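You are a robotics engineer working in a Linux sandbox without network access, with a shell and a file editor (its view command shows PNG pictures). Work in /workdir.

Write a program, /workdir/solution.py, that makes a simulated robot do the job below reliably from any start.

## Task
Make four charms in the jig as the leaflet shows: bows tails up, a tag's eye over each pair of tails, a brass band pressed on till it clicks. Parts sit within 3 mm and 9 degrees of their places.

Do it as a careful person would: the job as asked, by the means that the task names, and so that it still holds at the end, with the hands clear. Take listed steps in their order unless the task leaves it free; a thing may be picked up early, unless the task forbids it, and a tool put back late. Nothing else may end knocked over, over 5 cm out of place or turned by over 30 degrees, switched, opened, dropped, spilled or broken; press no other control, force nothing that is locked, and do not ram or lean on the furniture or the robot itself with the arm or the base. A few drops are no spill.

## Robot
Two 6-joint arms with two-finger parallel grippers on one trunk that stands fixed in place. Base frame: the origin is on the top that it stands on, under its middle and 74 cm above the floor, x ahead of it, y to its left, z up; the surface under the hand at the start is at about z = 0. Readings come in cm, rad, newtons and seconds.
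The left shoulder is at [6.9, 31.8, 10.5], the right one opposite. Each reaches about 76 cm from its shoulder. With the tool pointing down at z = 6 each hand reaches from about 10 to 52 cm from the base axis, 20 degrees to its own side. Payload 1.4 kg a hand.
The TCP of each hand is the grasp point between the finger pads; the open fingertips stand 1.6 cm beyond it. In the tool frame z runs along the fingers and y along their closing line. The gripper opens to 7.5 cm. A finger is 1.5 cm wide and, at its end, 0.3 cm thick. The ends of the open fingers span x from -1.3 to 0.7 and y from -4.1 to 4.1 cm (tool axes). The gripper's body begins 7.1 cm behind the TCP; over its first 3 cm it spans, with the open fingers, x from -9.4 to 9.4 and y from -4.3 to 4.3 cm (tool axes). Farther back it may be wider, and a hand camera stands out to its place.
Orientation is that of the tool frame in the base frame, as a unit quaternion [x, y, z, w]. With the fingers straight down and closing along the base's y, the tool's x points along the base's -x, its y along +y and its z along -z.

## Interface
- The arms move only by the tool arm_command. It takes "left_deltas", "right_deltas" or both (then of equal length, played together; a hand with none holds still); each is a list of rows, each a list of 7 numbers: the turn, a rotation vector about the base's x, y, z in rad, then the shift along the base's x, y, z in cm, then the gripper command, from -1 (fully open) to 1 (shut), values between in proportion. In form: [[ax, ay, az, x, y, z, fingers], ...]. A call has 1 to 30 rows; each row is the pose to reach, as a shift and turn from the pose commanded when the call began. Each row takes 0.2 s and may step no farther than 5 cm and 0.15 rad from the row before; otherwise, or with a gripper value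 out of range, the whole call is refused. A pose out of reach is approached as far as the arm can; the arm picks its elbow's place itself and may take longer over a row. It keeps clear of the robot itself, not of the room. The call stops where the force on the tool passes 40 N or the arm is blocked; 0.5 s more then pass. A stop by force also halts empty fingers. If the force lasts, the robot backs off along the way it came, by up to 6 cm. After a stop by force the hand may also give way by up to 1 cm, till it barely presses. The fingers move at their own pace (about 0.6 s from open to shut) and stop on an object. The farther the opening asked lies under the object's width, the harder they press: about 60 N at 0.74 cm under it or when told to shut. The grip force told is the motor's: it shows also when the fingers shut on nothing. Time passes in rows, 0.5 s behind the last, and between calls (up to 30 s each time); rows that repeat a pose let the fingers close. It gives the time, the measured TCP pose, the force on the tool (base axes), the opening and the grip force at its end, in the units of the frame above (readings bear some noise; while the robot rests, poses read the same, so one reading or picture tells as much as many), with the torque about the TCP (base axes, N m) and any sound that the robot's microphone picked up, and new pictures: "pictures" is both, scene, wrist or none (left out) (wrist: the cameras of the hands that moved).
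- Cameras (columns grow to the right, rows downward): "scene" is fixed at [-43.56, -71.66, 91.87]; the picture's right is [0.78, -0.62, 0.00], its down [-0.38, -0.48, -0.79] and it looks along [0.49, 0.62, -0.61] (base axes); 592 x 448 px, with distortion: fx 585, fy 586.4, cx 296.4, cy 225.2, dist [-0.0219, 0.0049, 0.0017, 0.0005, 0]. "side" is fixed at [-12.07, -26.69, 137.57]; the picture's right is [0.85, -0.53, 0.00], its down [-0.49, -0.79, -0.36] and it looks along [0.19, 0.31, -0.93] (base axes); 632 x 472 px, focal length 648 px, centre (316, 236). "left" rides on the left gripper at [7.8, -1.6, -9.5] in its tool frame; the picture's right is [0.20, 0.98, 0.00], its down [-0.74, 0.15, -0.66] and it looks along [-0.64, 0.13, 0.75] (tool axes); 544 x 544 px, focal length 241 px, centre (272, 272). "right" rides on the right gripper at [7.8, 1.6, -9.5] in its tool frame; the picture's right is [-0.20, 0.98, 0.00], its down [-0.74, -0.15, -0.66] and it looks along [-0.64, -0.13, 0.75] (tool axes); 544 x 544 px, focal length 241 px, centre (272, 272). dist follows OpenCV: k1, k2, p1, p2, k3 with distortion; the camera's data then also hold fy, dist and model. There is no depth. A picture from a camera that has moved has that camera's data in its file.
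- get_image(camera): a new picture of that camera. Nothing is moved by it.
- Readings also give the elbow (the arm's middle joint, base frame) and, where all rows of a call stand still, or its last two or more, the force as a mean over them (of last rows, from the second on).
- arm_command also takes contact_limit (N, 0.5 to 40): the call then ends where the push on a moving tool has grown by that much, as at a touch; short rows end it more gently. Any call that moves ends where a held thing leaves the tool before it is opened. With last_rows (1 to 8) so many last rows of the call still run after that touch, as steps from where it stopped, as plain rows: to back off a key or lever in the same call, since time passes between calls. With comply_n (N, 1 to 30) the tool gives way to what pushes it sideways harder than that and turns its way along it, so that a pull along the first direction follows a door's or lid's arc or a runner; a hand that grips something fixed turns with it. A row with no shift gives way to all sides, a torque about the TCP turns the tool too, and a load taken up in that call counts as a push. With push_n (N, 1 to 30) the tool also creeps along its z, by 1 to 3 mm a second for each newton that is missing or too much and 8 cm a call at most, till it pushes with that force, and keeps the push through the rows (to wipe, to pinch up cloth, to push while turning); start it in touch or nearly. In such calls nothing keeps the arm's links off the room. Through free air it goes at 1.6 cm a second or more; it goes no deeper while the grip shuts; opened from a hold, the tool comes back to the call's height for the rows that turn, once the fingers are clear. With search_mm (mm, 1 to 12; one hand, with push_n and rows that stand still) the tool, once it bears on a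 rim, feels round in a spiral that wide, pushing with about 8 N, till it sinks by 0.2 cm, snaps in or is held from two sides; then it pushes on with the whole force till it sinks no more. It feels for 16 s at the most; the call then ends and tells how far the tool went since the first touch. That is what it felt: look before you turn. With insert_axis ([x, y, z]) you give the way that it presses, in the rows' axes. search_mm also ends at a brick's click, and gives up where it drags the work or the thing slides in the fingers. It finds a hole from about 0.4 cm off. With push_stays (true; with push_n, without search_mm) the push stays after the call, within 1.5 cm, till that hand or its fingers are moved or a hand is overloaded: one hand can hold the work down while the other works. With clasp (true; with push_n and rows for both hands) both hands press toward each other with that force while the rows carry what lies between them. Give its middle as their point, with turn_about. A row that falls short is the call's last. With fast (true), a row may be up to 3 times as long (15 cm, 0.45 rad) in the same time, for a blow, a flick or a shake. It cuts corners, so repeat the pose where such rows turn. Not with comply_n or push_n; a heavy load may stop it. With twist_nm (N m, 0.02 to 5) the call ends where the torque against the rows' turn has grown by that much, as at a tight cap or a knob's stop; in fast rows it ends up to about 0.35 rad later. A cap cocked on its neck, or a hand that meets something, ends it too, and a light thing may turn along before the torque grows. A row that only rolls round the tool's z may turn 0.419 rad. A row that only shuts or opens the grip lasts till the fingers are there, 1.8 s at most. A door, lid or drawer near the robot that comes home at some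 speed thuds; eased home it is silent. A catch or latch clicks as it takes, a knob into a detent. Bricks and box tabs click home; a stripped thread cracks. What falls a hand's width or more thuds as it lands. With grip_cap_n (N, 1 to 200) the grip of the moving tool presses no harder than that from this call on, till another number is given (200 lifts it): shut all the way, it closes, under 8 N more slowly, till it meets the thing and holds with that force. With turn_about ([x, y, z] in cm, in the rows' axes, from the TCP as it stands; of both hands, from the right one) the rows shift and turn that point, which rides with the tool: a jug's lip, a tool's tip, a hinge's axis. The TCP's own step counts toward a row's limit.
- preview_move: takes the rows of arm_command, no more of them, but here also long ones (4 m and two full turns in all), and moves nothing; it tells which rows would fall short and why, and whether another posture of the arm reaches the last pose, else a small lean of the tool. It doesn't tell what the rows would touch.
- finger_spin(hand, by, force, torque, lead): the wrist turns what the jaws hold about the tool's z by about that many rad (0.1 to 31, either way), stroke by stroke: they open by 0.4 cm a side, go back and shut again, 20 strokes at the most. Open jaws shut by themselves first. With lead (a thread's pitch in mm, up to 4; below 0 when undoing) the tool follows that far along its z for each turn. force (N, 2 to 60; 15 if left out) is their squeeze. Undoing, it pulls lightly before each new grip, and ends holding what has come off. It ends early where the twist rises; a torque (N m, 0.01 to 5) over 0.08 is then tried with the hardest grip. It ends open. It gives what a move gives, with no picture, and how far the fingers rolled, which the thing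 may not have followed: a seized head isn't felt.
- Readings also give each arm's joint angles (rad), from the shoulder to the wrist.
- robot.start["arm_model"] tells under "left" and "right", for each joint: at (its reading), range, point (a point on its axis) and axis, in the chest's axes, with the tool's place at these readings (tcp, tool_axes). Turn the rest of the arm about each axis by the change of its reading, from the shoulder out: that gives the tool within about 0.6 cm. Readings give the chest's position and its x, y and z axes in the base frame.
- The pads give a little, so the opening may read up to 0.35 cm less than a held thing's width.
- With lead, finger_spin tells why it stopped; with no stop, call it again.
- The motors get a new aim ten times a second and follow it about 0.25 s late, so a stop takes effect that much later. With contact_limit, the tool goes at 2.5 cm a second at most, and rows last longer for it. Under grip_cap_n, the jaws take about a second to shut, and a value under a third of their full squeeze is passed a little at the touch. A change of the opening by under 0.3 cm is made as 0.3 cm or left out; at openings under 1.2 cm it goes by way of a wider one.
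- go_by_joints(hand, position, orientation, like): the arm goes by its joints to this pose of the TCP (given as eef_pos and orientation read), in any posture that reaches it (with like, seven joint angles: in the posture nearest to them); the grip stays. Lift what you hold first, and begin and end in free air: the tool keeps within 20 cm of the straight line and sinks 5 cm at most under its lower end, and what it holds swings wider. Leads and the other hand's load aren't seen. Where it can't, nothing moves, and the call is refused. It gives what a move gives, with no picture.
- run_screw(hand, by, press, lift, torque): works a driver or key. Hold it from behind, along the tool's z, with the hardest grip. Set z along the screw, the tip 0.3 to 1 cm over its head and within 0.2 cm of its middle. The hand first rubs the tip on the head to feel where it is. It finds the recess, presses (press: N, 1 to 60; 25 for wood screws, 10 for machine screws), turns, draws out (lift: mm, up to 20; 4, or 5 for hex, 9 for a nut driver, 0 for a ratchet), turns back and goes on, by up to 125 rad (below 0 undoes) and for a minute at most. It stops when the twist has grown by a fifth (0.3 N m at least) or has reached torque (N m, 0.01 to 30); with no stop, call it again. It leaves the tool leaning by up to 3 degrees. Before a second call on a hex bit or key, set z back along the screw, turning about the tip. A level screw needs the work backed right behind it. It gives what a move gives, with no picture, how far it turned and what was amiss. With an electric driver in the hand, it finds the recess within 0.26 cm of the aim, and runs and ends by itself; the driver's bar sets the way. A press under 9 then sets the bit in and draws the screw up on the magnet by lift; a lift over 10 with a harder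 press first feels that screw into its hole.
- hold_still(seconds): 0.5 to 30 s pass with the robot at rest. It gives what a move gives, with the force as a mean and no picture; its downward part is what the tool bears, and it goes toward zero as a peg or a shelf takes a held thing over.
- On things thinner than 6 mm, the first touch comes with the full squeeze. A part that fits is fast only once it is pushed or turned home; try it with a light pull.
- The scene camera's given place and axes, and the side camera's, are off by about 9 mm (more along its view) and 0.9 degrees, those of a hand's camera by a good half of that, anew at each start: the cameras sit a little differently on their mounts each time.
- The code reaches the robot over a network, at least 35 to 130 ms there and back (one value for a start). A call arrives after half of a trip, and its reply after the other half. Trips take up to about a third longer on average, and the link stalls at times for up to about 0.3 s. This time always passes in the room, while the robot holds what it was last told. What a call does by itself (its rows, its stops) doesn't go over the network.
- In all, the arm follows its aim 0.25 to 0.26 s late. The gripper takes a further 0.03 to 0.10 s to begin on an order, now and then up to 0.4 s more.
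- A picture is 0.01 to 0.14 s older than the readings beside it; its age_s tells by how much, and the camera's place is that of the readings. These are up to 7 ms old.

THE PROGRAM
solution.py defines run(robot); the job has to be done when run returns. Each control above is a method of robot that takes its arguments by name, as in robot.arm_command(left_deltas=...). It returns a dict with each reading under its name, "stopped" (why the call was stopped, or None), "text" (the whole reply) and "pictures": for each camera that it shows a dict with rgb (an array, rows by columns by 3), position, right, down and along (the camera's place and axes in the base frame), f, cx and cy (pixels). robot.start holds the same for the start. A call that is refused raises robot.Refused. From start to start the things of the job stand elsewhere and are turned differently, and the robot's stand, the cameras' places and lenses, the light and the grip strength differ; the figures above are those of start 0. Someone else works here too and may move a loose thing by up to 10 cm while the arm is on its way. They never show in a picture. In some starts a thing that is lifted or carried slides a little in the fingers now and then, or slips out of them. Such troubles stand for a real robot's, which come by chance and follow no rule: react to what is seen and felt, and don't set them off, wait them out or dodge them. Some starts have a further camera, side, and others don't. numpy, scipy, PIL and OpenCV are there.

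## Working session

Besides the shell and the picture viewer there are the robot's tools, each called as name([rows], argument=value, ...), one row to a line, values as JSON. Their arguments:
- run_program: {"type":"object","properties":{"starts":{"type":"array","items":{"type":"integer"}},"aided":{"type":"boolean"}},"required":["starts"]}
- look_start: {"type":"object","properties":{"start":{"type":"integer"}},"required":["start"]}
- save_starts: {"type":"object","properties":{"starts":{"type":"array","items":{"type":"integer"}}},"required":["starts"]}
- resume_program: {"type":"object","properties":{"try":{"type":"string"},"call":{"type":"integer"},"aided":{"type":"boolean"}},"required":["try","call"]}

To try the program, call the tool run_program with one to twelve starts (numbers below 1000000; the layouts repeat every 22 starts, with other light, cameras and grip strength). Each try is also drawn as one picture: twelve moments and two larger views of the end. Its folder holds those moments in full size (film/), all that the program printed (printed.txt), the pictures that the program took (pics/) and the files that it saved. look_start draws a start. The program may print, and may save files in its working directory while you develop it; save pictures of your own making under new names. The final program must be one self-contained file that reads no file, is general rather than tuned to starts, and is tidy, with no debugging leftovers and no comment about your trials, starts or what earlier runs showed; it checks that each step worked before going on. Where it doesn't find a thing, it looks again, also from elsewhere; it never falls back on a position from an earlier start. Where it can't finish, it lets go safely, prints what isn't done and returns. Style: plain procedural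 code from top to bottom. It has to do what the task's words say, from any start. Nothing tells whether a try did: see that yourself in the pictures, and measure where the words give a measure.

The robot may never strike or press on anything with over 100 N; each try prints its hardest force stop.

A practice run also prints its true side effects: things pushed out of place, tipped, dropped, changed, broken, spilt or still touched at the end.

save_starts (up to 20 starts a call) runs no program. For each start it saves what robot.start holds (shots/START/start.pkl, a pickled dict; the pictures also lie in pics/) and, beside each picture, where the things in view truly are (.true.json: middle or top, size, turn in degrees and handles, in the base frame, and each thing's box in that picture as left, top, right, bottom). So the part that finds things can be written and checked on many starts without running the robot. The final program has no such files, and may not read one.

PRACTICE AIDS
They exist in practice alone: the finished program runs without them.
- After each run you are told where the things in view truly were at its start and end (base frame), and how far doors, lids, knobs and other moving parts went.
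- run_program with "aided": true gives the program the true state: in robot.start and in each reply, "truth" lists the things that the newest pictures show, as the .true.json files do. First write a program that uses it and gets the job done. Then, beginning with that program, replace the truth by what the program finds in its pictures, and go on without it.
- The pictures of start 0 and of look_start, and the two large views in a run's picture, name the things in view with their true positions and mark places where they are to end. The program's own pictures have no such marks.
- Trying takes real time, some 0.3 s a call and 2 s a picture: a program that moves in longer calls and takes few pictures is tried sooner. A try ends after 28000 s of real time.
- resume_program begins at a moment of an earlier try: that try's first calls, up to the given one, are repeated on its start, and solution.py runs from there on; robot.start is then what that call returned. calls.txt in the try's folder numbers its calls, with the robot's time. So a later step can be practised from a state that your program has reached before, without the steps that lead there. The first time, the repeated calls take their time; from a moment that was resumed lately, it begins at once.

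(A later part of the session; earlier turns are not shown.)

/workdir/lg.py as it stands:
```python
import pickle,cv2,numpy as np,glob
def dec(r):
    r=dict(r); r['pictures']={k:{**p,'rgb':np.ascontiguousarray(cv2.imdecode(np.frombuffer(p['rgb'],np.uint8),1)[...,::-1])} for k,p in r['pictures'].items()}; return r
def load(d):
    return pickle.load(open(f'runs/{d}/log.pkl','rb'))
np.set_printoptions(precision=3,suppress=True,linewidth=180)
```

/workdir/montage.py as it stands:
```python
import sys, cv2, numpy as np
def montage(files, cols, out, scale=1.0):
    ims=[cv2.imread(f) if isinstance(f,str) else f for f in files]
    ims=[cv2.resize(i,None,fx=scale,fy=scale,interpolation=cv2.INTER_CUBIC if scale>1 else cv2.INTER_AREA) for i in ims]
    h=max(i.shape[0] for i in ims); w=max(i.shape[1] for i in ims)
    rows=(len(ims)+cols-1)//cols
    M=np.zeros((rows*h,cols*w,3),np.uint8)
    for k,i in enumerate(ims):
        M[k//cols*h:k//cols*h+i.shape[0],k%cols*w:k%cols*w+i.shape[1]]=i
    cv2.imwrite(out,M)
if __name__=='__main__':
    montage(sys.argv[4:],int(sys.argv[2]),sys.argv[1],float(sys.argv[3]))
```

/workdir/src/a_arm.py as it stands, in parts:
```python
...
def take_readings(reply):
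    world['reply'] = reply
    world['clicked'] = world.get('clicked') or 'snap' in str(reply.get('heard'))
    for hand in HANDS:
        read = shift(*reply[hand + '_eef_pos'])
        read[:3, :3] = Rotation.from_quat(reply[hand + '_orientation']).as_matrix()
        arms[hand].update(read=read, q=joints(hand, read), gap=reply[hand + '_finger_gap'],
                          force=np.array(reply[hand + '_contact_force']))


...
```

```bash
cd /workdir && cat src/e_find.py
```

```text
# ---------------------------------------------------------------- finding things
# A part with a home rests at a known pose on a fixture. Parts with less doubt are taken first:
# it is low for a bow or tag that has strayed, and grows when a part was poorly seen or has given trouble.

NEAR, FAR, INWARD = (20, 16, 0), (25, 20, 16 * DEG), (23, 16, -22 * DEG)    # radius, height, lean
ROUNDS = (((45,), (NEAR, FAR)), ((-55, -10, 30, 70), (NEAR, FAR)), ((-85, -35, 15, 60, 100), (INWARD, NEAR)))
# Roll and pitch, in degrees, in which a part can rest on the bare table, and on or against a fixture.
RESTS = {'bow': ((0, 0), (0, 90), (90, 0), (129, 0)), 'tag': ((0, 0), (90, 0))}
TILTS = {'bow': [(roll, pitch) for pitch in (0, 25, 50, 70, 90) for roll in range(-180, 180, 30 + pitch // 3)],
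         'tag': [(roll, pitch) for pitch in (0, 20, 40, 60, 80) for roll in range(-90, 90, 30)]}
STORES = {'holder': ('bow', SLOTS, 0.8), 'rest': ('tag', BERTHS, 1.8)}


def floor_at(point, reach=0.0):
    """The height of the table, or of a fixture, at or near this point."""
    top = 0.0
    for name in set(FIXTURES) & set(things):
        boxes = SHAPES[name][0]
        xy = apply(inv(pose_of(name)), point)[:2]
        near = norm(np.maximum(np.maximum(boxes[:, 0, :2] - xy, xy - boxes[:, 1, :2]), 0), axis=1) <= reach
        top = max([top, *boxes[near, 1, 2]])
    return top


def rest_part(name, pose, leeway=0.3, tilt=0.003):
    """Notes that a part rests about that many cm from this pose, and tilted from it by about that much."""
    set_thing(name, pose, (tilt, tilt, leeway / 5, leeway, leeway, 3 * tilt))


def perched(point):
    """Whether a bow or tag with its middle at this point may lie on or against a fixture."""
    return floor_at(point, 2.7) > 0


def add_part(kind, pose, **facts):
    world['count'] += 1
    name = f"{kind} {world['count']}"
    rest_part(name, pose)
    things[name].update({'doubt': 0.0, 'lying': False, 'perched': False, **facts})
    return name


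def follow_home(name):
    fixture, place = things[name]['home']
    rest_part(name, pose_of(fixture) @ place, 0.3 if things[name]['kind'] == 'tag' else 0.06)


def loose_parts(kind):
    return [name for name in things if things[name]['kind'] == kind and 'station' not in things[name]]


def room_from(fixture, pose):
    return gap_to_boxes(np.array([[*pose[:3, 3], 0]]), pose_of(fixture), SHAPES[fixture][0])[0]


def on_ray(view, uv, height):
    camera = camera_pose(view)
    ray = camera[:3, :3] @ [*((uv - view['centre']) / view['f']), 1]
    return camera[:3, 3] + ray * (height - camera[2, 3]) / min(ray[2], -1e-3)


def silhouette(view, kind, X, shape, corner=(0, 0)):
    """The pixels of a window of the picture that a part covers, at pose X before the camera."""
    mask = np.zeros(shape, np.uint8)
    for hull in HULLS[kind]:
        uv = pixels(view, apply(X, hull)) - corner
        cv2.fillConvexPoly(mask, cv2.convexHull(np.rint(uv * 8).astype(np.int32)), 1, shift=3)
    return mask


def overlap(a, b):
    return np.count_nonzero(a & b) / (np.count_nonzero(a | b) + 1)


def on_leaflet(point, eye):
    """Whether the leaflet holds the point or lies between it and the eye."""
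    pose, boxes = pose_of('leaflet'), SHAPES['leaflet'][0]
    return (gap_to_boxes(np.array([[*point, 0.3]]), pose, boxes)[0] < 0
            or behind(apply(inv(pose), [point]), apply(inv(pose), eye), boxes + [[-0.3], [0.3]])[0])


def new_colour(view, colour):
    """Where a picture shows a colour, and where it could: not on the hand, nor on parts at their homes."""
    mask = np.zeros(view['light'].shape, np.uint8)
    for name, thing in things.items():
        if 'home' in thing and (thing['kind'] == 'band') == (colour == 'brass'):
            mask |= silhouette(view, thing['kind'], inv(camera_pose(view)) @ pose_of(name), mask.shape)
    margin = 9 if 'camera' in view else 17
    usable = ~gripper_mask(view) & (cv2.dilate(mask, np.ones((margin, margin))) == 0)
    return (colour_mask(view, colour) & usable).astype(np.uint8), usable


def blobs(view, colour):
    """The patches of a part's colour and size in a picture: the pose over which each lies, and its distance."""
    join, smallest, largest = (5, 0.5, 1.7) if colour == 'brass' else (13, 1.0, 4.0)
    camera = camera_pose(view)
    mask = cv2.morphologyEx(new_colour(view, colour)[0], cv2.MORPH_CLOSE, np.ones((join, join)))
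    found = []
    for left, top, columns, rows, area in cv2.connectedComponentsWithStats(mask)[2][1:]:
        for level in (0, PLATE, 1.6):
            point = on_ray(view, np.array([left + (columns - 1) / 2, top + (rows - 1) / 2]), level + 0.85)
            if floor_at(point, 0.4) < level + 0.15:
                break
        size = np.sqrt(area) * apply(inv(camera), point)[2] / view['f']
        distance = norm(point - camera[:3, 3])
        if (smallest < size < largest and distance < 60 and -8 < point[0] < 62
                and world['right edge'] < point[1] < world['left edge'] and not on_leaflet(point, camera[:3, 3])):
            found.append((shift(*point[:2], level), distance))
    return found


def sightings(views, colour):
    """The poses over which the pictures show something small of that colour, each with the number of such pictures."""
    groups = []
    for pose, distance in sorted([blob for view in views for blob in blobs(view, colour)], key=lambda blob: blob[1]):
        near = [group for group in groups if apart(group[0], pose) < (0.8 if colour == 'brass' else 2) + distance / 40]
        if near:
            near[0][1] += 1
        else:
            groups.append([pose, 1])
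    trace('parts', colour, [(pose[:3, 3].round(1), count) for pose, count in groups])
    return groups


def red_windows(views, spot):
    """The red patch at this spot, cut from each picture that shows it, and the point where the rays to it meet."""
    windows, A, b = [], 0.01 * np.eye(3), 0.01 * spot
    for view in views:
        camera, (red, usable) = camera_pose(view), new_colour(view, 'red')
        uv = pixels(view, apply(inv(camera), spot))
        corner = np.rint(np.clip(uv, 64, np.array(red.shape[::-1]) - 64)).astype(int) - 64
        window = np.s_[corner[1]:corner[1] + 128, corner[0]:corner[0] + 128]
        _, labels = cv2.connectedComponents(cv2.dilate(red[window], np.ones((15, 15))))
        at = np.argwhere(red[window])
        if len(at) > 60 and in_sight(view, uv):
            patch = red[window] * (labels == labels[tuple(at[norm(at[:, ::-1] + corner - uv, axis=1).argmin()])])
            windows.append((view, inv(camera), corner, patch, usable[window]))
            ray = on_ray(view, np.argwhere(patch).mean(0)[::-1] + corner, 0) - camera[:3, 3]
            across = np.eye(3) - np.outer(ray, ray) / (ray @ ray)
            A, b = A + across, b + across @ camera[:3, 3]
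    return windows, np.linalg.solve(A, b)


def fit_stray(kind, windows, centre):
    """How well a bow or tag with its middle near centre can match these patches of red, and its pose."""
    middle, free = SKINS[kind].mean(0), perched(centre)

    def score(pose):
        return np.mean([overlap(silhouette(view, kind, X @ pose, patch.shape, corner) & usable, patch)
                        for view, X, corner, patch, usable in windows])

    def refined(pose):
        best = score(pose)
        for size in (0.4, 0.4, 0.2, 0.2, 0.2, 0.1, 0.1, 0.05):
            for step in np.diag([0.5, 0.5, 0.5, 1, 1, 1])[slice(6) if free else slice(2, 5)] * size:
                pivot = shift(*apply(pose, middle))
                tries = [pivot @ to_pose(sign * step) @ inv(pivot) @ pose for sign in (1, -1)]
                best, pose = max([(best, pose)] + [(score(T), T) for T in tries], key=lambda fit: fit[0])
        return best, pose

    poses = [shift(*centre) @ turn('z', yaw * DEG) @ turn('y', pitch * DEG) @ turn('x', roll * DEG) @ shift(*-middle)
             for roll, pitch in (TILTS if free else RESTS)[kind] for yaw in range(0, 360, 20)]
    if not free:
        poses = [shift(z=0.12 * (kind == 'bow') - apply(pose, SKINS[kind])[:, 2].min()) @ pose for pose in poses]
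    best, pose = max(map(refined, sorted(poses, key=score)[-8:]), key=lambda fit: fit[0])
    trace('stray', kind, len(windows), free, round(best, 2), apply(pose, middle), pose[2, :3])
    if pose[2, 0] > 0 and kind == 'bow':
        return best, pose @ turn('z', np.pi)
    return best, pose @ turn('x', np.pi) @ shift(z=-0.3) if pose[2, 2] < 0 and kind == 'tag' else pose


def sample(view, image, pose, points):
    uv = pixels(view, apply(inv(camera_pose(view)) @ pose, points)).astype(np.float32)
    return cv2.remap(image, uv[None, :, 0], uv[None, :, 1], cv2.INTER_LINEAR)[0]


def eye_ahead(view, pose):
    """Whether the dark spot of a tag's eye is at the end where this pose has it, rather than at the other."""
    shades = []
    for x in (EYE_X, -EYE_X):
        *eye, round_it = (sample(view, view['rgb'][..., 0], pose, circle(r, 0.27, x)) for r in (0.05, 0.15, 0.28, 0.5))
        shades.append(np.min(eye) / (np.median(round_it) + 1))
    trace('eye', shades)
    return shades[0] <= shades[1]


def looks_upright(view, name):
    """Whether a band shows the dark rim of its bore inside its top."""
    bore, top = (sample(view, view['rgb'][..., 0], pose_of(name), ring) for ring in (circle(0.2, 0.92), circle(0.5, 0.97)))
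    trace('bore', name, np.median(bore / (top + 1)))
    return np.median(bore / (top + 1)) < 0.85


def held_bow(view, pose):
    """A bow's pose in the hand, where it may have turned or slid from this one; the grip squashes and skews its loops."""
    X = inv(arms[view['hand']]['mount'])
    corner = np.rint(pixels(view, apply(X @ pose, (0, 0, 0.9)))).astype(int) - 48
    window = np.s_[corner[1]:corner[1] + 96, corner[0]:corner[0] + 96]
    usable, red = ~gripper_mask(view)[window], colour_mask(view, 'red')[window]

    def match(twist, slide, squash):
        T = X @ np.diag([1, squash, 1, 1]) @ pose @ turn('z', twist) @ shift(z=-slide)
        return overlap(silhouette(view, 'bow', T, red.shape, corner)[usable], red[usable])

    score, twist, slide = max((match(twist, slide, squash), twist, slide) for twist in np.arange(-45, 46, 1.5) * DEG
                              for slide in np.arange(-0.9, 1.3, 0.15) for squash in (0.58, 0.66, 0.85))
    skew = np.sin(2 * yaw_of(inv(pose)))
    twist -= 10 * DEG * skew
    trace('twist', round(score, 2), twist / DEG, round(slide, 2), yaw_of(inv(pose)) / DEG)
    turned, slid = abs(twist) > (3.5 + 3 * abs(skew)) * DEG, slide > 0.4
    if score > 0.65 and (turned or slid): trace('SLID', twist / DEG, slide)
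    return pose @ turn('z', twist * turned) @ shift(z=-0.85 * slide * slid) if score > 0.65 else pose


def shows_part(view, kind, pose):
    """Whether a picture shows a part's colour where the part would be at that pose."""
    points = {'bow': [(0, 0, z) for z in (2.3, 2.7, 3.1, 3.5)] + [(0, y, 1.3) for y in (-1.7, -1.1, 1.1, 1.7)],
              'tag': [(x, y, 0.3) for x in (-2, -1, 0, 1) for y in (-0.5, 0.5)],
              'band': np.vstack([circle(0.45, 0.7), circle(0.45, 1.0)])}[kind]
    points = np.array(points)[in_sight(view, pixels(view, apply(inv(camera_pose(view)) @ pose, points)))]
    mask = cv2.dilate(colour_mask(view, 'brass on red' if kind == 'band' else 'red').astype(np.float32), np.ones((3, 3)))
    share = sample(view, mask, pose, points).mean() if len(points) > 3 else 0.0
    trace('colour', kind, len(points), share)
    return share > 0.6


def find_bands(views):
    """Notes the bands that the pictures show and that are not known yet; shaded wood can pass for brass."""
    for pose, count in sightings(views, 'brass'):
        if all(apart(pose, pose_of(name)) > 1.6 for name in loose_parts('band')):
            on_wood = any(room_from(store, pose) < 0.8 for store in STORES if store in things)
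            add_part('band', pose, doubt=3 / count ** 2 + 3.5 * on_wood + 3 * sum(apart(pose, empty) < 2 for empty in world['empty']))


def find_jig(views):
    """Finds the jig in single pictures, since the arms' errors are not known yet."""
    seen = False
    for score, pose, view in sorted([(*best_match([view], 'jig'), view) for view in views], key=lambda match: -match[0]):
        if not seen:
            set_thing('jig', pose, ON_TABLE)
        seen |= score > 0.4 and align(view, 'jig', (16, 8, 4, 2), 0.7, best_match([view], 'jig')[1])
    if not seen:
        things.pop('jig', None)


def find_fixture(views, name):
    """Finds a thing that stands loose on the table, or finds it again if it was moved."""
    before = dict(things.get(name, {}))
    if before and sum(align(view, name, (10, 5, 2), 0.7) for view in views):
        return
    score, pose = best_match(views, name)
    trace('fixture', name, score, pose[:2, 3])
    if score < 0.62:
        return
    if before and name in STORES and pose[:3, 0] @ before['pose'][:3, 0] < 0:
        pose = pose @ turn('z', np.pi)
    set_thing(name, pose, (0.001, 0.001, 0.06, 1, 1, 0.01))
    if not sum(align(view, name, (10, 5, 2), 0.7) for view in views):
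        del things[name]
        things.update({name: before} if before else {})
    elif name in STORES and not before:
        kind, places, z = STORES[name]
        for x, y in places:
            add_part(kind, pose_of(name) @ shift(x, y, z), home=(name, shift(x, y, z)))


def take_stock(views):
    """Brings what is known of the table and of the things on it up to date."""
    if 'jig' not in things:
        find_jig(views)
    for name in ('leaflet', 'holder', 'rest') if 'jig' in things else ():
        find_fixture(views, name)
    world['green'] |= top_map(views, 'green', 0.0) > 0.3
    across = GRID[0, world['green'][(GRID[:, 0, 0] > 0) & (GRID[:, 0, 0] < 65)].sum(0) * CELL > 4, 1]
    world['left edge'], world['right edge'] = across.max(initial=40), across.min(initial=-40)
    for name in things:
        if 'home' in things[name]:
            follow_home(name)
    for hand in HANDS:
        arms[hand]['parking'] = parking(hand)
    if 'leaflet' in things:
        find_bands(views)


def look_round(swings, rings):
    """Takes pictures with each arm turned by these angles toward its own side."""
    views = []
    for hand in HANDS[::-1]:
        park(other(hand))
        arms[hand]['grip'] = -1.0
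        for q in [polar(hand, swing * DEG * SIDE[hand], *ring) for swing in swings for ring in rings]:
            if clearance(hand, q, 7.5) > 1.5 and travel(hand, forward(hand, q), pictures='wrist'):
                views.append(view_of(hand, world['reply']['pictures'][hand]))
    return views


def first_look():
    """Draws both arms in and looks ahead and inward, where the arms have room at any stand."""
    play({hand: joint_path(hand, [polar(hand, arms[hand]['q'][0], *NEAR)]) for hand in HANDS})
    views = []
    for left, right in (((0, FAR), (0, FAR)), ((0, NEAR), (35, FAR)), ((0, NEAR), (65, NEAR)), ((-35, FAR), (0, NEAR)),
                        ((-65, NEAR), (0, NEAR))):
        goals = {hand: polar(hand, swing * DEG, *ring) for hand, (swing, ring) in zip(HANDS, (left, right))}
        moves = {hand: joint_path(hand, [q]) for hand, q in goals.items() if norm(q - arms[hand]['q']) > 0.1}
        reply = play(moves, pictures='wrist')
        views += [view_of(hand, reply['pictures'][hand]) for hand in moves]
    return views


def survey():
    """Looks round, more widely each time, until everything is found."""
    views = first_look()
    for hand in HANDS:
        share = calibrate_mount(hand, [view for view in views if view['hand'] == hand])
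        trace('mount', hand, share)
    take_stock(views)
    for swings, rings in ROUNDS:
        for name in loose_parts('band'):
            del things[name]
        views += look_round(swings, rings)
        take_stock(views)
        missing = {*FIXTURES, 'leaflet'} - set(things)
        if not missing and len(loose_parts('band')) >= len(STATIONS):
            break
    require(not missing, f"the {' and the '.join(sorted(missing))} could not be found")
```

```bash
cd /workdir && cat src/f_job.py; cat dev.py; cat x_drop2.py
```

```text
# ---------------------------------------------------------------- fine moves

def newest_view(hand):
    return view_of(hand, world['reply']['pictures'][hand])


def look(hand, name=None):
    """Learns from the hand's newest picture; gives the fixtures that it shows, and the named part if it does."""
    view = newest_view(hand)
    near = [fixture for fixture in FIXTURES if norm((pose_of(fixture) - tool_pose(hand))[:2, 3]) < 30]
    seen = [fixture for fixture in near if align(view, fixture, search=(0.7, 1.4))]
    return seen + ([name] if name and align(view, name, (6, 3, 2), 0.45) else [])


def move(hand, goal, step=2.0):
    """Goes straight to a pose nearby, making up for the joints' known errors and their friction."""
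    arm = arms[hand]
    change = joints(hand, goal) - joints(hand, tool_pose(hand))
    lag = 0.4 * (joints(hand, arm['aim']) - arm['q']) + 0.0045 * np.tanh(change / 0.008)
    q = np.clip(arm['q'] + change + lag, LIMITS[:, 0] + 0.005, LIMITS[:, 1] - 0.005)
    play({hand: line_path(hand, forward(hand, q), step)}, pictures='wrist')


def miss_of(hand, goal):
    return ((tool_pose(hand) - goal) @ shift(z=TIP))[:3, 3]


def servo(hand, goal_of, name, tolerance, tries):
    """Moves and looks until the tool is at a goal that the pictures refine; gives the things last seen."""
    for _ in range(tries):
        move(hand, goal_of())
        seen = look(hand, name)
        miss = miss_of(hand, goal_of())
        trace('miss', miss, arms[hand]['force'], seen)
        if norm(miss[:2]) < tolerance and abs(miss[2]) < 1.5 * tolerance:
            break
    return seen


def set_fingers(hand, gap, **options):
    arms[hand]['grip'] = grip_for(gap)
    play({hand: [arms[hand]['aim']] * 2}, pictures='wrist', **options)


def rise(hand):
    start = tool_pose(hand)
    move(hand, shift(z=2.2) @ start, 0.8)
    move(hand, above(hand, start))


# ---------------------------------------------------------------- parts that have strayed

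def close_views(spot):
    """Pictures of a spot from several sides, each with the camera's pose as it was known then."""
    views = []
    for hand in sorted(HANDS, key=lambda hand: norm(spot - base_of(hand))):
        x, y, _ = spot - base_of(hand)
        swing, radius = np.arctan2(y, x), np.hypot(x, y)
        for aside, ahead in ((-10, 1), (-4, 5), (4, -1), (10, 3)) if len(views) < 3 else ():
            park(other(hand))
            arms[hand]['grip'] = grip_for(0.8)
            stands = [polar(hand, swing + aside / radius, np.clip(radius + ahead, 18, 33) - back, 10.5 + back / 2) for back in (0, 4, 8)]
            if any(clearance(hand, q, 1.0) > 1 and travel(hand, forward(hand, q), pictures='wrist') for q in stands):
                look(hand)
                views.append(dict(newest_view(hand), camera=camera_pose(newest_view(hand))))
    return views


def find_stray(pose):
    """Takes a close look at something red near this pose, and notes it if it is a bow or a tag."""
    for name in loose_parts('bow') + loose_parts('tag'):
        if 'home' not in things[name] and apart(pose_of(name), pose) < 4.5:
            del things[name]
    spot = np.array([*pose[:2, 3], floor_at(pose[:3, 3]) / 2 + 0.6])
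    windows, centre = red_windows(close_views(spot), spot)
    if len(windows) > 1:
        (score, pose), kind = max(((fit_stray(kind, windows, centre), kind) for kind in ('bow', 'tag')), key=lambda fit: fit[0][0])
        if score > 0.4:
            name = add_part(kind, pose, doubt=-8 * score, lying=perched(centre) or pose[2, 2] < 0.8, perched=perched(centre))
            rest_part(name, pose, *((0.1, 0.02) if perched(centre) else (0.4,)))


def search_again(swings, rings):
    views = look_round(swings, rings)
    take_stock(views)
    for pose, count in sightings(views, 'red'):
        if count > 1:
            find_stray(pose)


# ---------------------------------------------------------------- taking a part

SQUEEZE = {'bow': 15, 'tag': 200, 'band': 200}


def find_again(hand, name):
    """Checks, from above a part, that it is there or has been moved nearby, and learns its exact place."""
    thing, kind, view, seen = things[name], things[name]['kind'], newest_view(hand), look(hand)
    if 'home' in thing:
        require(thing['home'][0] in seen, f"the {thing['home'][0]} is not where it was")
        follow_home(name)
    if 'home' in thing or thing['perched']:
        return align(view, name, (6, 3, 2), 0.45, search=(0.4,) * (kind == 'tag')) or shows_part(view, kind, pose_of(name))
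    if kind != 'band':
        found = align(view, name, (8, 4, 2), 0.5, search=(0.4, 0.8, 1.2))
        if found and kind == 'tag' and not thing['lying'] and not eye_ahead(view, thing['pose']):
            rest_part(name, thing['pose'] @ turn('z', np.pi))
        return found
    known = [pose_of(part) for part in loose_parts(kind)]
    unclaimed = [(apart(pose, thing['pose']), pose) for pose, _ in blobs(view, 'brass')
                 if min(apart(pose, P) for P in known) >= min(apart(pose, thing['pose']), 2.0)]
    distance, pose = min(unclaimed, key=lambda found: found[0], default=(np.inf, None))
    if distance > 2.5 and align(view, name, (6, 3, 2), 0.6, search=(0.4,)):
        return True
    if distance < 12:
        rest_part(name, pose)
        align(view, name, (6, 3, 2), 0.45)
    return distance < 12


def still_there(hand, name, seen):
    thing, view = things[name], newest_view(hand)
    if thing['kind'] == 'band':
        return name in seen or any(apart(pose, thing['pose']) < 0.6 for pose, _ in blobs(view, 'brass'))
    return name in seen or shows_part(view, thing['kind'], pose_of(name))


def holding(hand, name):
    width, gap = things[name]['width'], arms[hand]['gap']
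    return 0.08 < gap < width + 0.6 if things[name]['lying'] else width - 0.32 < gap < width + 0.2


def confirm(hand, name):
    """Finds a part again from above it, or else forgets its place."""
    kind, there = things[name]['kind'], find_again(hand, name)
    if not there and ('home' not in things[name] or things[name]['doubt'] >= 3):
        world['empty'].append(things.pop(name)['pose'])
    require(there, f'the {kind} is not where it was')


def approach(plan):
    """Brings the open fingers to just over a part; False if a close look shows that it needs another plan."""
    name, hand, G = plan['name'], plan['hand'], plan['take']
    thing, kind, planned = things[name], things[name]['kind'], pose_of(name)
    plan['at'] = planned @ G
    thing['width'] = width_in(name, G)
    park(other(hand))
    arms[hand]['grip'] = grip_for(thing['width'] + 1.0)
    require(travel(hand, above(hand, planned @ G), pictures='wrist'), f'no way leads to the {kind}')
    confirm(hand, name)
    q = joints(hand, pose_of(name) @ G)
    if (apart(planned, pose_of(name)) > 2.5 or norm(to_vector(inv(planned) @ pose_of(name))[:3]) > 0.35
            or spare_of(hand, q).min() < 0.01 or clearance(hand, q, thing['width'] + 1.0, [name]) < -0.1):
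        return False
    for height, tolerance, tries in ((4.0, 0.5, 1), (1.8, 0.2, 3)):
        there = still_there(hand, name, servo(hand, lambda: shift(z=height) @ pose_of(name) @ G, name, tolerance, tries))
        fallen = there and kind == 'band' and height > 2 and not thing['lying'] and not looks_upright(newest_view(hand), name)
        if fallen or not there:
            trace('LYING' if fallen else 'GONE', name)
            thing['lying'] |= fallen
            move(hand, above(hand, pose_of(name) @ G))
            confirm(hand, name)
            return False
    return True


def pick(plan):
    """Takes up the part that the fingers are over."""
    name, hand, G = plan['name'], plan['hand'], plan['take']
    kind = things[name]['kind']
    servo(hand, lambda: pose_of(name) @ G, name, 0.12, 4)
    if kind == 'tag' and 'home' not in things[name]:
        move(hand, shift(z=-0.25) @ pose_of(name) @ G)
    set_fingers(hand, 0, grip_cap_n=SQUEEZE[kind])
    require(holding(hand, name), f'the fingers missed the {kind}')
    look(hand)
    off = to_vector(inv(tool_pose(hand)) @ pose_of(name) @ G)
    trace('closed', name, arms[hand]['gap'], off)
    gripped = to_pose(off * [0, 1, kind == 'bow', 1, 0, 1]) @ inv(plan['put'])
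    set_thing(name, gripped, (0.01, 0.01, 0.01, 0.1, 0.1, 0.1), hand)
    if 'home' in things[name]:
        loosen(things[name].pop('home')[0])
    rise(hand)
    require(holding(hand, name), f'the {kind} slipped')
    plan['at'] = plan['target'] @ plan['put']


# ---------------------------------------------------------------- placing a part

ENTRY = {'bow': 0.9, 'tag': 2.2, 'band': 1.9}       # height over its seat at which a part meets the jig or the tails
DESCENT = {'bow': (0.6, 0.3, 0), 'tag': (1.95, 1.6, 1.0, 0.4, 0), 'band': (1.6, 1.1, 0.3)}
# For each try at a seat: the shift along the tool's x and y, and the turn in degrees.
TRIES = {'bow': ((0, 0, 0), (0.07, 0, 0), (-0.07, 0, 0), (0, 0, 5), (0, 0, -5), (0.14, 0, 0), (0, 0, 0)),
         'tag': ((0, 0, 0), (0, 0, 0), (0.15, 0, 0), (-0.15, 0, 0), (0, 0.15, 0), (0, -0.15, 0)),
         'band': ((0, 0, 0), (0.2, 0, 0), (-0.2, 0, 0), (0, 0.15, 0), (0, -0.15, 0), (0.35, 0, 0), (-0.35, 0, 0))}


def set_down(plan):
    """Puts the held part on the table."""
    name, hand = plan['name'], plan['hand']
    goal = plan['target'] @ plan['put']
    fingertips = apply(goal, [(-0.6, 0, TIP), (0.6, 0, TIP)])[:, 2].min()
    goal = shift(z=-min((plan['target'] - plan['place'])[2, 3], fingertips)) @ goal
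    require(travel(hand, above(hand, goal), pictures='wrist'), 'no way leads to a free place')
    require(holding(hand, name), f"the {things[name]['kind']} slipped")
    servo(hand, lambda: shift(z=1.2) @ goal, None, 0.25, 2)
    servo(hand, lambda: shift(z=-0.1) @ goal, None, 0.2, 2)
    set_fingers(hand, things[name]['width'] + 1.0)
    rest_part(name, plan['place'], 0.5)
    things[name].update(lying=False, perched=False, tried=goal[:3, 1])
    rise(hand)
    if plan.get('tumbles') and things[name]['kind'] != 'band':
        find_stray(shift(*apply(plan['place'], SKINS[things[name]['kind']].mean(0))))


def track(hand, name):
    """Follows a held tag, which pivots between the pads if it is pushed."""
    if things[name]['kind'] == 'tag':
        set_thing(name, things[name]['pose'], (0.02, 0.1, 0.01, 0.1, 0.05, 0.05), hand)
        ok = align(newest_view(hand), name)
        trace('track', ok, things[name]['pose'][:3, 3], things[name]['pose'][2, 0])


def insert(plan):
    """Lowers the held part into its seat, unless it slips out first; where it is stopped, tries again a little aside."""
    name, hand, station, G = plan['name'], plan['hand'], plan['station'], plan['put']
    kind = things[name]['kind']
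    spin = turn('z', yaw_of(inv(seat_of(kind, station)) @ plan['target']))
    key = (EYE_X if kind == 'tag' else 0, 0, 0)

    def goal(height, change=EYE):
        seat = seat_of(kind, station) @ change @ spin
        T = seat @ turn('z', -yaw_of(G @ things[name]['pose'])) @ G
        return shift(*(apply(seat @ shift(z=height), key) - apply(T @ things[name]['pose'], key))) @ T

    def slope():
        return (G @ things[name]['pose'])[2, 0]

    require(travel(hand, above(hand, goal(0)), pictures='wrist'), 'no way leads to the jig')
    look(hand)
    for count, (*aside, angle) in enumerate(TRIES[kind]):
        change = shift(*(spin @ G)[:2, :2] @ aside) @ turn('z', angle * DEG)
        if not holding(hand, name):
            return
        track(hand, name)
        level = inv(things[name]['pose'])
        if abs(slope()) > 0.06 and strain(hand, plan['target'] @ level, things[name]['width'] + 0.8, parts_at(station)) < np.inf:
            G = level
        require(abs(slope()) < 0.3, f'the {kind} has turned in the fingers')
        seen = servo(hand, lambda: goal(ENTRY[kind] + 1.2, change), None, 0.25, 2)
        require('jig' in seen, 'the jig is not to be seen')
        track(hand, name)
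        if kind == 'bow' and abs(G[1, 1]) > 0.6:
            things[name]['pose'] = held_bow(newest_view(hand), things[name]['pose'])
        servo(hand, lambda: goal(ENTRY[kind] + 0.3, change), None, 0.08, 6)
        if not holding(hand, name):
            return
        before = slope()
        for height in DESCENT[kind]:
            wanted = change if kind == 'bow' or height > ENTRY[kind] - 0.5 else EYE
            move(hand, goal(height, wanted), 0.4)
            look(hand)
            track(hand, name)
            short = miss_of(hand, goal(height))
            trace('down', name, height, short, arms[hand]['force'])
            leeway = 0.55 if height else 0.45 + 0.05 * count * (kind == 'bow')
            if short[2] > leeway or (slope() - before > 0.12 and height > 0.9):
                trace('BLOCKED', name, height, short, round(before, 2), round(slope(), 2))
                move(hand, goal(ENTRY[kind] + 0.8, change), 0.8)
                break
        else:
            return
    raise RuntimeError(f'the {kind} does not go in')


def press(hand):
    """Pushes the held band down, a little harder each time, until it clicks."""
    arm = arms[hand]
    for _ in range(16):
        if world['clicked'] or world['reply']['stopped'] or arm['force'][2] > 34:
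            break
        step = 0.5 if arm['force'][2] < 24 else 0.25
        play({hand: line_path(hand, shift(z=-step) @ arm['aim'], step / 2)}, may_stop=True)
        trace('press', arm['force'], arm['read'][:3, 3], world['clicked'])
    trace('pressed', arm['force'][2], world['clicked'])
    play({hand: line_path(hand, shift(z=-0.3) @ arm['read'], 1.0)})


def grip_again(plan):
    """Takes hold of a band that sits on the tails and has not clicked, a little higher up."""
    hand, spin = plan['hand'], turn('z', yaw_of(inv(pose_of('jig')) @ plan['target']))
    for height, tolerance in ((4.0, 0.5), (2.2, 0.15), (0.35, 0.15)):
        servo(hand, lambda: shift(z=height) @ seat_of('band', plan['station']) @ spin @ plan['put'], None, tolerance, 3)
    set_fingers(hand, 0)


def leave_seated(plan):
    """Lets a part go, draws back and checks that the pictures show it in its seat."""
    name, hand, station = plan['name'], plan['hand'], plan['station']
    thing, kind = things[name], things[name]['kind']
    set_fingers(hand, thing['width'] + 0.9)
    thing.update(home=('jig', seat_in_jig(kind, station)), doubt=0.0)
    follow_home(name)
    seen = look(hand, name)
    rise(hand)
    seen += look(hand, name)
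    view = newest_view(hand)
    matched = name in seen or (kind == 'tag' and align(view, name, (8, 4, 2), 0.5, search=(0.4, 0.8)))
    trace('result', name, name in seen, matched, to_vector(inv(seat_of(kind, station)) @ pose_of(name)))
    askew = kind != 'band' and matched and norm((seat_of(kind, station) - pose_of(name))[:3, 3]) > 0.4
    shown = shows_part(view, kind, pose_of(name) if askew else seat_of(kind, station))
    if not (world['clicked'] or (shown and (matched or kind != 'tag'))):
        del things[name]
        raise RuntimeError(f'the {kind} did not reach its seat')
    if askew:
        del thing['home']
        raise RuntimeError(f'the {kind} sits askew')
    thing['station'] = station


def seat_part(plan):
    """Puts the held part in its seat, and presses a band home; gives what is left undone, or None."""
    name, hand = plan['name'], plan['hand']
    world['clicked'] = False
    insert(plan)
    if things[name]['kind'] != 'band':
        return leave_seated(plan)
    for attempt in range(3):
        if attempt:
            trace('SILENT')
            grip_again(plan)
        if holding(hand, name):
            press(hand)
        leave_seated(plan)
        if world['clicked']:
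            return None
    return 'the band did not click'


# ---------------------------------------------------------------- the job

KINDS = ('bow', 'tag', 'band')
ORDER = [(kind, 0) for kind in KINDS] + [(kind, station) for kind in KINDS for station in (1, 2, 3)]


def choose(kind, station):
    """A plan for the next move: straight to the seat if one of the parts allows it, else to the table."""
    for name in things:
        if 'home' in things[name]:
            follow_home(name)
    names = sorted(loose_parts(kind), key=lambda name: things[name]['doubt'])
    seats = spins_of(kind, seat_of(kind, station))
    choices = {name: takings(name, pose_of(name), ways_for(name)) for name in names}
    plans = [plan_transfer(name, choices[name], seats, station) for name in names if not things[name]['lying']]
    best = min(filter(None, plans), key=lambda plan: plan['cost'] + things[plan['name']]['doubt'], default=None)
    limit = things[best['name']]['doubt'] - 4 if best else np.inf
    names.sort(key=lambda name: things[name]['doubt'] + norm((pose_of(name) - seats[0])[:2, 3]) / 30)
    for name in names:
        if things[name]['doubt'] < limit:
            plan = plan_set_down(name, choices[name], station)
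            if not plan and kind != 'band' and things[name]['lying']:
                plan = plan_lay_down(name, takings(name, pose_of(name), pinches(name)))
            if plan:
                return plan
    return best


def band_in_the_way():
    """A plan to move a band that lies on or against the jig to the open table, or None."""
    for name in loose_parts('band'):
        if room_from('jig', pose_of(name)) < 1.5 and things[name]['doubt'] < 4.5:
            plan = plan_set_down(name, takings(name, pose_of(name), ways_for(name)), 1)
            if plan:
                return plan
    return None


def free_hands(station):
    """After trouble: lifts the hands, and puts down what they still hold."""
    for hand in HANDS:
        name = held_by(hand)
        if name and not holding(hand, name):
            del things[name]
            name = None
        if not name and arms[hand]['grip'] > 0.9:
            set_fingers(hand, arms[hand]['gap'] + 1.0)
        if tool_pose(hand)[2, 3] < 8.5:
            rise(hand)
        if name:
            choices = [(0, hand, *[inv(things[name]['pose'])] * 2)]
            plan = plan_set_down(name, choices, station) or plan_lay_down(name, choices)
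            require(plan, 'there is no free place on the table')
            set_down(plan)


def fit_part(kind, station):
    """Brings a part of that kind to its seat; gives what went wrong, or None."""
    troubles = []
    searched = True
    for _ in range(20):
        plan = None
        try:
            if not searched:
                free_hands(station)
                search_again(*ROUNDS[2 - len(troubles) % 2])
                searched = True
            plan = (kind != 'band' and band_in_the_way()) or choose(kind, station)
            require(plan, f'no {kind} within reach was found')
            trace('plan', plan['name'], plan['station'], plan['hand'], plan['cost'], plan['take'][:3, 2], plan['target'][:3, 3])
            if not approach(plan):
                trace('REPLAN', plan['name'])
                things[plan['name']]['doubt'] += 0.3
                continue
            pick(plan)
            if plan['station'] is not None:
                return seat_part(plan)
            trace('RELAY', plan['name'])
            set_down(plan)
        except (RuntimeError, world['robot'].Refused) as trouble:
            trace('TROUBLE', kind, station, trouble)
            troubles.append(str(trouble))
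            searched = False
            if plan and plan['name'] in things:
                things[plan['name']]['doubt'] += 3
                if len(troubles) > 1:
                    arms[plan['hand']]['failed'].append(joints(plan['hand'], plan['at']))
            if len(troubles) > 5:
                break
    return troubles[-1] if troubles else f'no {kind} could be taken'


def run(robot):
    begin(robot)
    todo = list(ORDER)
    try:
        survey()
        for kind, station in ORDER:
            if not any(step[1] == station for step in todo[:todo.index((kind, station))]):
                trouble = fit_part(kind, station)
                if trouble:
                    print(f'Charm {station + 1} has no {kind}: {trouble}.')
                    free_hands(station)
                else:
                    todo.remove((kind, station))
        for hand in HANDS:
            park(hand)
    except (RuntimeError, robot.Refused) as trouble:
        print(f'Stopped: {trouble}.')
    if todo:
        print('Not done: ' + ', '.join(f'the {kind} of charm {station + 1}' for kind, station in todo) + '.')


# ---- development recorder
import pickle as _pickle, time as _time, traceback as _tb, copy as _copy
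_run = run
def _snap():
    return _pickle.dumps((things, arms, {k: v for k, v in world.items() if k not in ('robot', 'reply', 'view', 'views')}))
class _Rec:
    def __init__(s, robot):
        s._r = robot; s.start = robot.start; s.Refused = robot.Refused; s.log = []; s.states = []; s._put('start', {}, robot.start)
    def _put(s, name, kw, r):
        d = dict(r)
        d['pictures'] = {k: {a: (cv2.imencode('.png', b[..., ::-1], [cv2.IMWRITE_PNG_COMPRESSION, 1])[1].tobytes() if a == 'rgb' else b) for a, b in p.items()} for k, p in (r.get('pictures') or {}).items()}
        s.log.append((name, kw, d))
    def __getattr__(s, name):
        f = getattr(s._r, name)
        def g(**kw):
            state = _snap(); r = f(**kw); s.states.append(state); s._put(name, kw, r); world['n'] = len(s.log) - 1; return r
        return g
def run(robot):
    rec = _Rec(robot); t0 = _time.time()
    try: _run(rec)
    except Exception: print(_tb.format_exc())
    try: rec.arm_command(left_deltas=[[0,0,0,0,0,0,arms['left']['grip']]], pictures='both')
    except Exception: pass
    rec.states.append(_snap())
    print('calls', len(rec.log), 'real', round(_time.time() - t0), 'cpu', round(_time.process_time()))
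    _pickle.dump(rec.log, open('log.pkl', 'wb')); _pickle.dump(rec.states, open('states.pkl', 'wb'))

_travel = travel
_dropped = []
def travel(hand, goal, **options):
    name = held_by(hand)
    tag = name and (things[name]['kind'], len([n for n in things if 'station' in things[n] and things[n]['kind'] == things[name]['kind']]))
    if name and tag not in _dropped and tag[0] != 'band' and room_from('jig', shift(*goal[:2, 3], 0.4)) < 0:
        _dropped.append(tag)
        rng = np.random.default_rng(int(abs(world['robot'].start['right_eef_pos'][0] * 1000 + world['robot'].start['left_eef_pos'][1] * 100)) + len(_dropped))
        spot = shift(rng.uniform(-4.5, 1.5) + 1.5 * (tag[0] == 'tag'), rng.uniform(-3, 3), 0) @ goal
        if not _travel(hand, spot): _travel(hand, goal)
        grip = arms[hand]['grip']
        arms[hand]['grip'] = grip_for(arms[hand]['gap'] + 0.8); play({hand: [arms[hand]['aim']] * 3})
        arms[hand]['grip'] = grip; play({hand: [arms[hand]['aim']] * 3}, pictures='wrist')
        trace('DROP', name, tool_pose(hand)[:3, 3])
        raise RuntimeError('the arm was stopped')
    return _travel(hand, goal, **options)
ORDER = [('bow', 1), ('tag', 1), ('bow', 2), ('tag', 2)]
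```

```bash
cd /workdir && cat runs/025_start5/printed.txt | head -40 | cut -c1-200; echo; sed -n 40,66p runs/025_start5/calls.txt | cut -c1-260; echo; awk '$1>=44 && $1<=64' runs/025_start5/trace.txt | grep -v align | cut -c1-200 | head -50; cat cu.py; cat lib.py | head -60
```

```text
24 DROP bow 3 [25.541  8.867 10.34 ]
24 TROUBLE bow 1 the arm was stopped
56 TROUBLE bow 1 the arm was stopped
58 TROUBLE bow 1 the arm was stopped
60 TROUBLE bow 1 the arm was stopped
62 TROUBLE bow 1 the arm was stopped
111 BLOCKED bow 18 0 [-0.031  0.09   0.698] -0.01 -0.01
134 DROP tag 7 [27.15   7.447 10.954]
134 TROUBLE tag 1 the arm was stopped
167 TROUBLE tag 1 the fingers missed the tag
199 TROUBLE tag 1 the fingers missed the tag
263 DROP bow 1 [25.583  1.331 10.145]
263 TROUBLE bow 2 the arm was stopped
313 BLOCKED bow 2 0.3 [-0.405  0.444  0.597] -0.01 -0.01
324 BLOCKED bow 2 0.3 [-0.377  0.361  0.601] -0.01 -0.01
336 BLOCKED bow 2 0 [-0.222  0.341  0.814] -0.01 -0.01
347 BLOCKED bow 2 0.3 [-0.352  0.408  0.596] -0.01 -0.01
359 BLOCKED bow 2 0 [-0.276  0.317  0.82 ] -0.01 -0.01
370 BLOCKED bow 2 0.3 [-0.46   0.273  0.589] -0.01 -0.01
381 BLOCKED bow 2 0.3 [-0.416  0.468  0.58 ] -0.01 -0.01
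382 TROUBLE bow 2 the bow does not go in
428 TROUBLE bow 2 the bow slipped
493 DROP tag 5 [24.692  1.661 10.923]
493 TROUBLE tag 2 the arm was stopped
529 TROUBLE tag 2 the arm was stopped
566 RELAY tag 30
601 BLOCKED tag 8 1.0 [-0.441 -0.146  0.59 ] 0.0 0.13
615 BLOCKED tag 8 0 [-0.317 -0.043  0.843] 0.2 0.14
627 BLOCKED tag 8 1.0 [-0.209 -0.158  0.597] 0.17 0.17
639 BLOCKED tag 8 0.4 [-0.619 -0.07   0.856] 0.24 0.28
652 BLOCKED tag 8 0.4 [-0.706 -0.044  1.032] 0.32 0.36
653 TROUBLE tag 2 the tag has turned in the fingers
691 REPLAN tag 32
calls 716 real 3465 cpu 94

40 74.4 s arm_command
41 75.6 s arm_command
42 77.6 s arm_command
43 78.8 s arm_command
44 83.5 s arm_command
45 84.9 s arm_command
46 86.4 s arm_command
47 87.9 s arm_command
48 92.8 s arm_command
49 93.8 s arm_command
50 94.9 s arm_command
51 95.7 s arm_command
52 96.5 s arm_command
53 97.4 s arm_command
54 99.0 s arm_command
55 100.2 s arm_command
56 101.3 s arm_command
57 102.7 s arm_command
58 103.8 s arm_command
59 105.2 s arm_command
60 106.4 s arm_command
61 107.9 s arm_command
62 109.1 s arm_command
63 110.5 s arm_command
64 111.5 s arm_command
65 117.7 s arm_command
66 119.1 s arm_command

44 travel left [23.769  2.437 10.5  ] 1
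45 travel left [26.314 12.527 10.5  ] 1
46 travel left [33.106 15.386 10.5  ] 1
47 stray bow 4 True 0.75 [24.078  9.092  2.057] [-0.705 -0.01   0.709]
47 stray tag 4 True 0.56 [24.378  8.992  1.657] [-0.396 -0.705  0.588]
47 plan bow 17 None left 2.0803846617600446 [ 0.705  0.01  -0.709] [33.523  5.     0.359]
47 travel left [22.703  9.087 10.5  ] 1
49 miss [-0.166 -0.012  0.099] [ 1.6 -2.2  1.3] ['jig', 'holder', 'bow 17']
50 miss [-0.149 -0.094  0.13 ] [-0.4 -0.2  1.5] ['jig', 'bow 17']
51 miss [-0.018  0.169 -0.013] [-1.1  1.2  0.6] ['jig', 'bow 17']
52 miss [ 0.112  0.109 -0.219] [ 3.  -2.1  1.2] ['jig', 'bow 17']
53 miss [ 0.037  0.065 -0.078] [ 3.1 -2.8 -0.6] ['jig', 'bow 17']
54 closed bow 17 0.68 [ 0.018  0.005  0.017  0.036 -0.393  0.023]
56 TROUBLE bow 1 the arm was stopped
58 TROUBLE bow 1 the arm was stopped
60 TROUBLE bow 1 the arm was stopped
62 TROUBLE bow 1 the arm was stopped
64 travel left [32.175  2.966 10.5  ] 1
# close-ups: python3 cu.py run "k list" out [win] [scale]
from lg import *
from geo import zoom
import sys
L=load(sys.argv[1]); ks=eval(sys.argv[2]); win=eval(sys.argv[4]) if len(sys.argv)>4 else (190,150,350,310); s=int(sys.argv[5]) if len(sys.argv)>5 else 3
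ims=[]
for k in ks:
    r=dec(L[k][2])
    for h in ('left','right'):
        if h in r['pictures']:
            im=zoom(np.clip(255*(r['pictures'][h]['rgb']/255)**.7,0,255).astype(np.uint8),*win,s,0); cv2.putText(im,f'{k}{h[0]}',(4,18),0,.6,(255,255,0),2); ims.append(im)
n=max(1,1500//ims[0].shape[1])
while len(ims)%n and len(ims)>n: ims.append(ims[0]*0)
cv2.imwrite(sys.argv[3],np.vstack([np.hstack(ims[i:i+n]) for i in range(0,len(ims),n)]))
from lg import *
from geo import zoom
from montage import montage
import glob as _g, types
VERB=[True]
def trace(*a):
    if VERB[0]: print(*a)
for _f in sorted(_g.glob('/workdir/src/*.py')): exec(compile(open(_f).read(),_f,'exec'))
def views_from(L,ks,hands=HANDS):
    out=[]
    for k in ks:
        r=dec(L[k][2])
        if 'time' in r: take_readings(r)
        for h in hands:
            if h in r['pictures']: v=view_of(h,r['pictures'][h]); v['k']=k; out.append(v)
    return out
def start_from(L): begin(types.SimpleNamespace(start=dec(L[0][2])))
def overlay(view,names,win=(0,0,544,400),s=2,mask=False):
    im=zoom(np.clip(255*(view['rgb']/255)**.8,0,255).astype(np.uint8),*win,s,0)
    for n in names:
        X=inv(camera_pose(view))@pose_of(n); P,N,C=outline(view,SHAPES[things[n]['kind']][1],X)
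        if not len(P): continue
        keep=in_sight(view,pixels(view,apply(X,P)))&~behind(P,inv(X)[:3,3],SHAPES[things[n]['kind']][0])
        for u in pixels(view,apply(X,P[keep])): cv2.circle(im,tuple(((u+.5-win[:2])*s*4).astype(int)),5,(255,255,0) if things[n]['kind'] in('bow','tag','band') else (255,0,255),-1,cv2.LINE_AA,2)
    if mask:
        cs,_=cv2.findContours(gripper_mask(view).astype(np.uint8),cv2.RETR_LIST,cv2.CHAIN_APPROX_NONE)
        for c in cs: cv2.polylines(im,[((c+.5-win[:2])*s).astype(np.int32)],True,(0,255,255))
    return im
def xyy(T): return np.r_[T[:3,3],np.degrees(np.arctan2(T[1,0],T[0,0]))]
class Try:
    def __init__(s,d): s.L=load(d); s.S=pickle.load(open(f'runs/{d}/states.pkl','rb'))
    def at(s,k,before=False,hand=None):
        """state after the program has digested reply k (or before), and the view of reply k"""
        t,a,w=pickle.loads(s.S[k-1 if before else k]); things.clear(); things.update(t); arms.clear(); arms.update(a); world.clear(); world.update(w)
        for h in HANDS: arms[h].setdefault('failed',[])
        world.setdefault('empty',[])
        r=dec(s.L[k][2])
        if 'time' in r: take_readings(r)
        hs=[h for h in HANDS if h in r['pictures'] and hand in (None,h)]
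        return view_of(hs[0],r['pictures'][hs[0]]) if hs else None
def sheet(ims,out,n=3):
    ims=list(ims)
    while len(ims)%n and len(ims)>n: ims.append(ims[0]*0)
    cv2.imwrite(out,np.vstack([np.hstack(ims[i:i+n]) for i in range(0,len(ims),n)]))
def around(view,p,h):
    u=pixels(view,apply(inv(camera_pose(view)),p)); u=np.clip(np.rint(u).astype(int),h,544-h); return (u[0]-h,u[1]-h,u[0]+h,u[1]+h)
```

```bash
cd /workdir && cat > g34.py <<'E'
from lib import *
import sys
L=load(sys.argv[1]); h=sys.argv[2]
for k in range(int(sys.argv[3]),int(sys.argv[4])+1):
    n,kw,r=L[k]
    rows=kw.get(h+'_deltas')
    print(k,np.round(r.get(h+'_eef_pos'),2),r.get(h+'_contact_force'),r.get(h+'_finger_gap'),'|',len(rows or []),np.round(rows[-1],2) if rows else None,'|',r.get('stopped'),r.get('heard'))
    if len(sys.argv)>5 and r.get('stopped'): print('    ',r['text'][:400].replace('\n',' / '))
E
python3 g34.py 025_start5 left 52 65 1 | cut -c1-420; python3 cu.py 025_start5 "[53,54,55,56,58,60,62,63]" v/a.png "(150,110,390,350)" 1
```

```text
52 [23.01  9.34  4.27] [3.0, -2.1, 1.2] 1.79 | 1 [-0.01 -0.02  0.    0.04 -0.21  0.17  0.53] | None None
53 [22.87  9.24  4.42] [3.1, -2.8, -0.6] 1.79 | 1 [-0.   -0.   -0.   -0.13 -0.04  0.26  0.53] | None None
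54 [22.97  9.52  4.51] [0.3, -0.3, 0.3] 0.68 | 2 [ 0. -0. -0.  0.  0.  0.  1.] | None None
55 [22.9   9.62  4.63] [-4.6, 5.3, -18.6] 0.68 | 3 [ 0.01 -0.01  0.01  0.13  0.22  2.35  1.  ] | None None
56 [23.05  9.64  4.61] [-1.1, 1.3, 4.5] 0.68 | 3 [-0.   -0.   -0.   -0.22  0.16  4.75  1.  ] | stopped in row 3 (left hand): the force on the tool passed its limit at 47 N (the readings are from after the stop); the commanded pose is now the measured one None
     time: 101.3 / left_eef_pos: [23.05, 9.64, 4.61] / left_orientation: [0.12, 0.992, 0.021, -0.009] / left_contact_force: [-1.1, 1.3, 4.5] / left_torque: [0.01, 0.2, 0.08] / left_finger_gap: 0.68 / left_finger_force: 29.9 / left_joint angles: [0.799, 0.199, 0.0, 1.93, 1.054, 1.592, 0.559] / left_elbow: [10.99, 24.81, 36.38] / right_eef_pos: [13.26, -49.81, 16.27] / right_orientation: [0.548, 0.836, -0.022, 0.022] /
57 [22.92  9.61  4.65] [-4.2, 4.5, -19.4] 0.68 | 4 [-0.   -0.   -0.    0.03 -0.03  2.42  1.  ] | None None
58 [23.13  9.59  4.52] [-2.1, 1.5, 0.1] 0.68 | 3 [ 0.   -0.    0.   -0.14 -0.03  4.71  1.  ] | stopped in row 3 (left hand): the force on the tool passed its limit at 44 N (the readings are from after the stop); the commanded pose is now the measured one None
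     time: 103.8 / left_eef_pos: [23.13, 9.59, 4.52] / left_orientation: [0.114, 0.993, 0.026, -0.012] / left_contact_force: [-2.1, 1.5, 0.1] / left_torque: [-0.06, -0.03, 0.18] / left_finger_gap: 0.68 / left_finger_force: 30.4 / left_joint angles: [0.799, 0.211, 0.0, 1.92, 1.061, 1.597, 0.571] / left_elbow: [11.31, 24.62, 36.29] / right_eef_pos: [13.27, -49.8, 16.26] / right_orientation: [0.548, 0.836, -0.022, 0.022
59 [23.07  9.68  4.63] [-3.0, 1.4, -12.2] 0.68 | 4 [-0.   -0.   -0.    0.03 -0.03  2.42  1.  ] | None None
60 [23.13  9.47  4.53] [3.5, -3.1, 0.4] 0.65 | 3 [-0.   -0.   -0.   -0.19 -0.16  4.76  1.  ] | stopped in row 3 (left hand): the force on the tool passed its limit at 48 N (the readings are from after the stop); the commanded pose is now the measured one None
     time: 106.4 / left_eef_pos: [23.13, 9.47, 4.53] / left_orientation: [0.1, 0.994, 0.041, -0.021] / left_contact_force: [3.5, -3.1, 0.4] / left_torque: [-0.13, -0.04, 0.15] / left_finger_gap: 0.65 / left_finger_force: 29.4 / left_joint angles: [0.803, 0.243, 0.0, 1.885, 1.098, 1.606, 0.604] / left_elbow: [11.8, 24.01, 36.1] / right_eef_pos: [13.26, -49.8, 16.26] / right_orientation: [0.548, 0.836, -0.022, 0.022] /
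61 [22.99  9.55  4.66] [-8.1, 6.8, -12.9] 0.65 | 4 [-0.   -0.    0.    0.03 -0.03  2.42  1.  ] | None None
62 [23.55  8.76  5.41] [1.5, -1.4, 1.7] 0.3 | 3 [-0.   -0.   -0.   -0.1  -0.27  4.74  1.  ] | stopped in row 3 (left hand): the force on the tool passed its limit at 45 N (the readings are from after the stop); the commanded pose is now the measured one None
     time: 109.1 / left_eef_pos: [23.55, 8.76, 5.41] / left_orientation: [0.086, 0.995, 0.04, -0.019] / left_contact_force: [1.5, -1.4, 1.7] / left_torque: [-0.03, 0.03, 0.01] / left_finger_gap: 0.3 / left_finger_force: 11.4 / left_joint angles: [0.806, 0.257, 0.0, 1.831, 1.134, 1.606, 0.635] / left_elbow: [11.99, 23.71, 36.0] / right_eef_pos: [13.27, -49.8, 16.26] / right_orientation: [0.548, 0.836, -0.022, 0.022] /
63 [22.9   9.47  7.01] [-0.6, 0.1, -0.9] 0.23 | 4 [-0.   -0.   -0.    0.02 -0.03  2.43  1.  ] | None None
64 [23.05  8.94 10.25] [-1.5, 0.8, -2.9] 0.23 | 2 [-0.01 -0.01  0.    0.18 -0.57  3.24  1.  ] | None None
65 [32.06  4.59  9.85] [1.6, -1.6, 0.4] 0.23 | 24 [ 0.89  0.48 -2.42  8.77 -4.29 -0.71  1.  ] | None None
```

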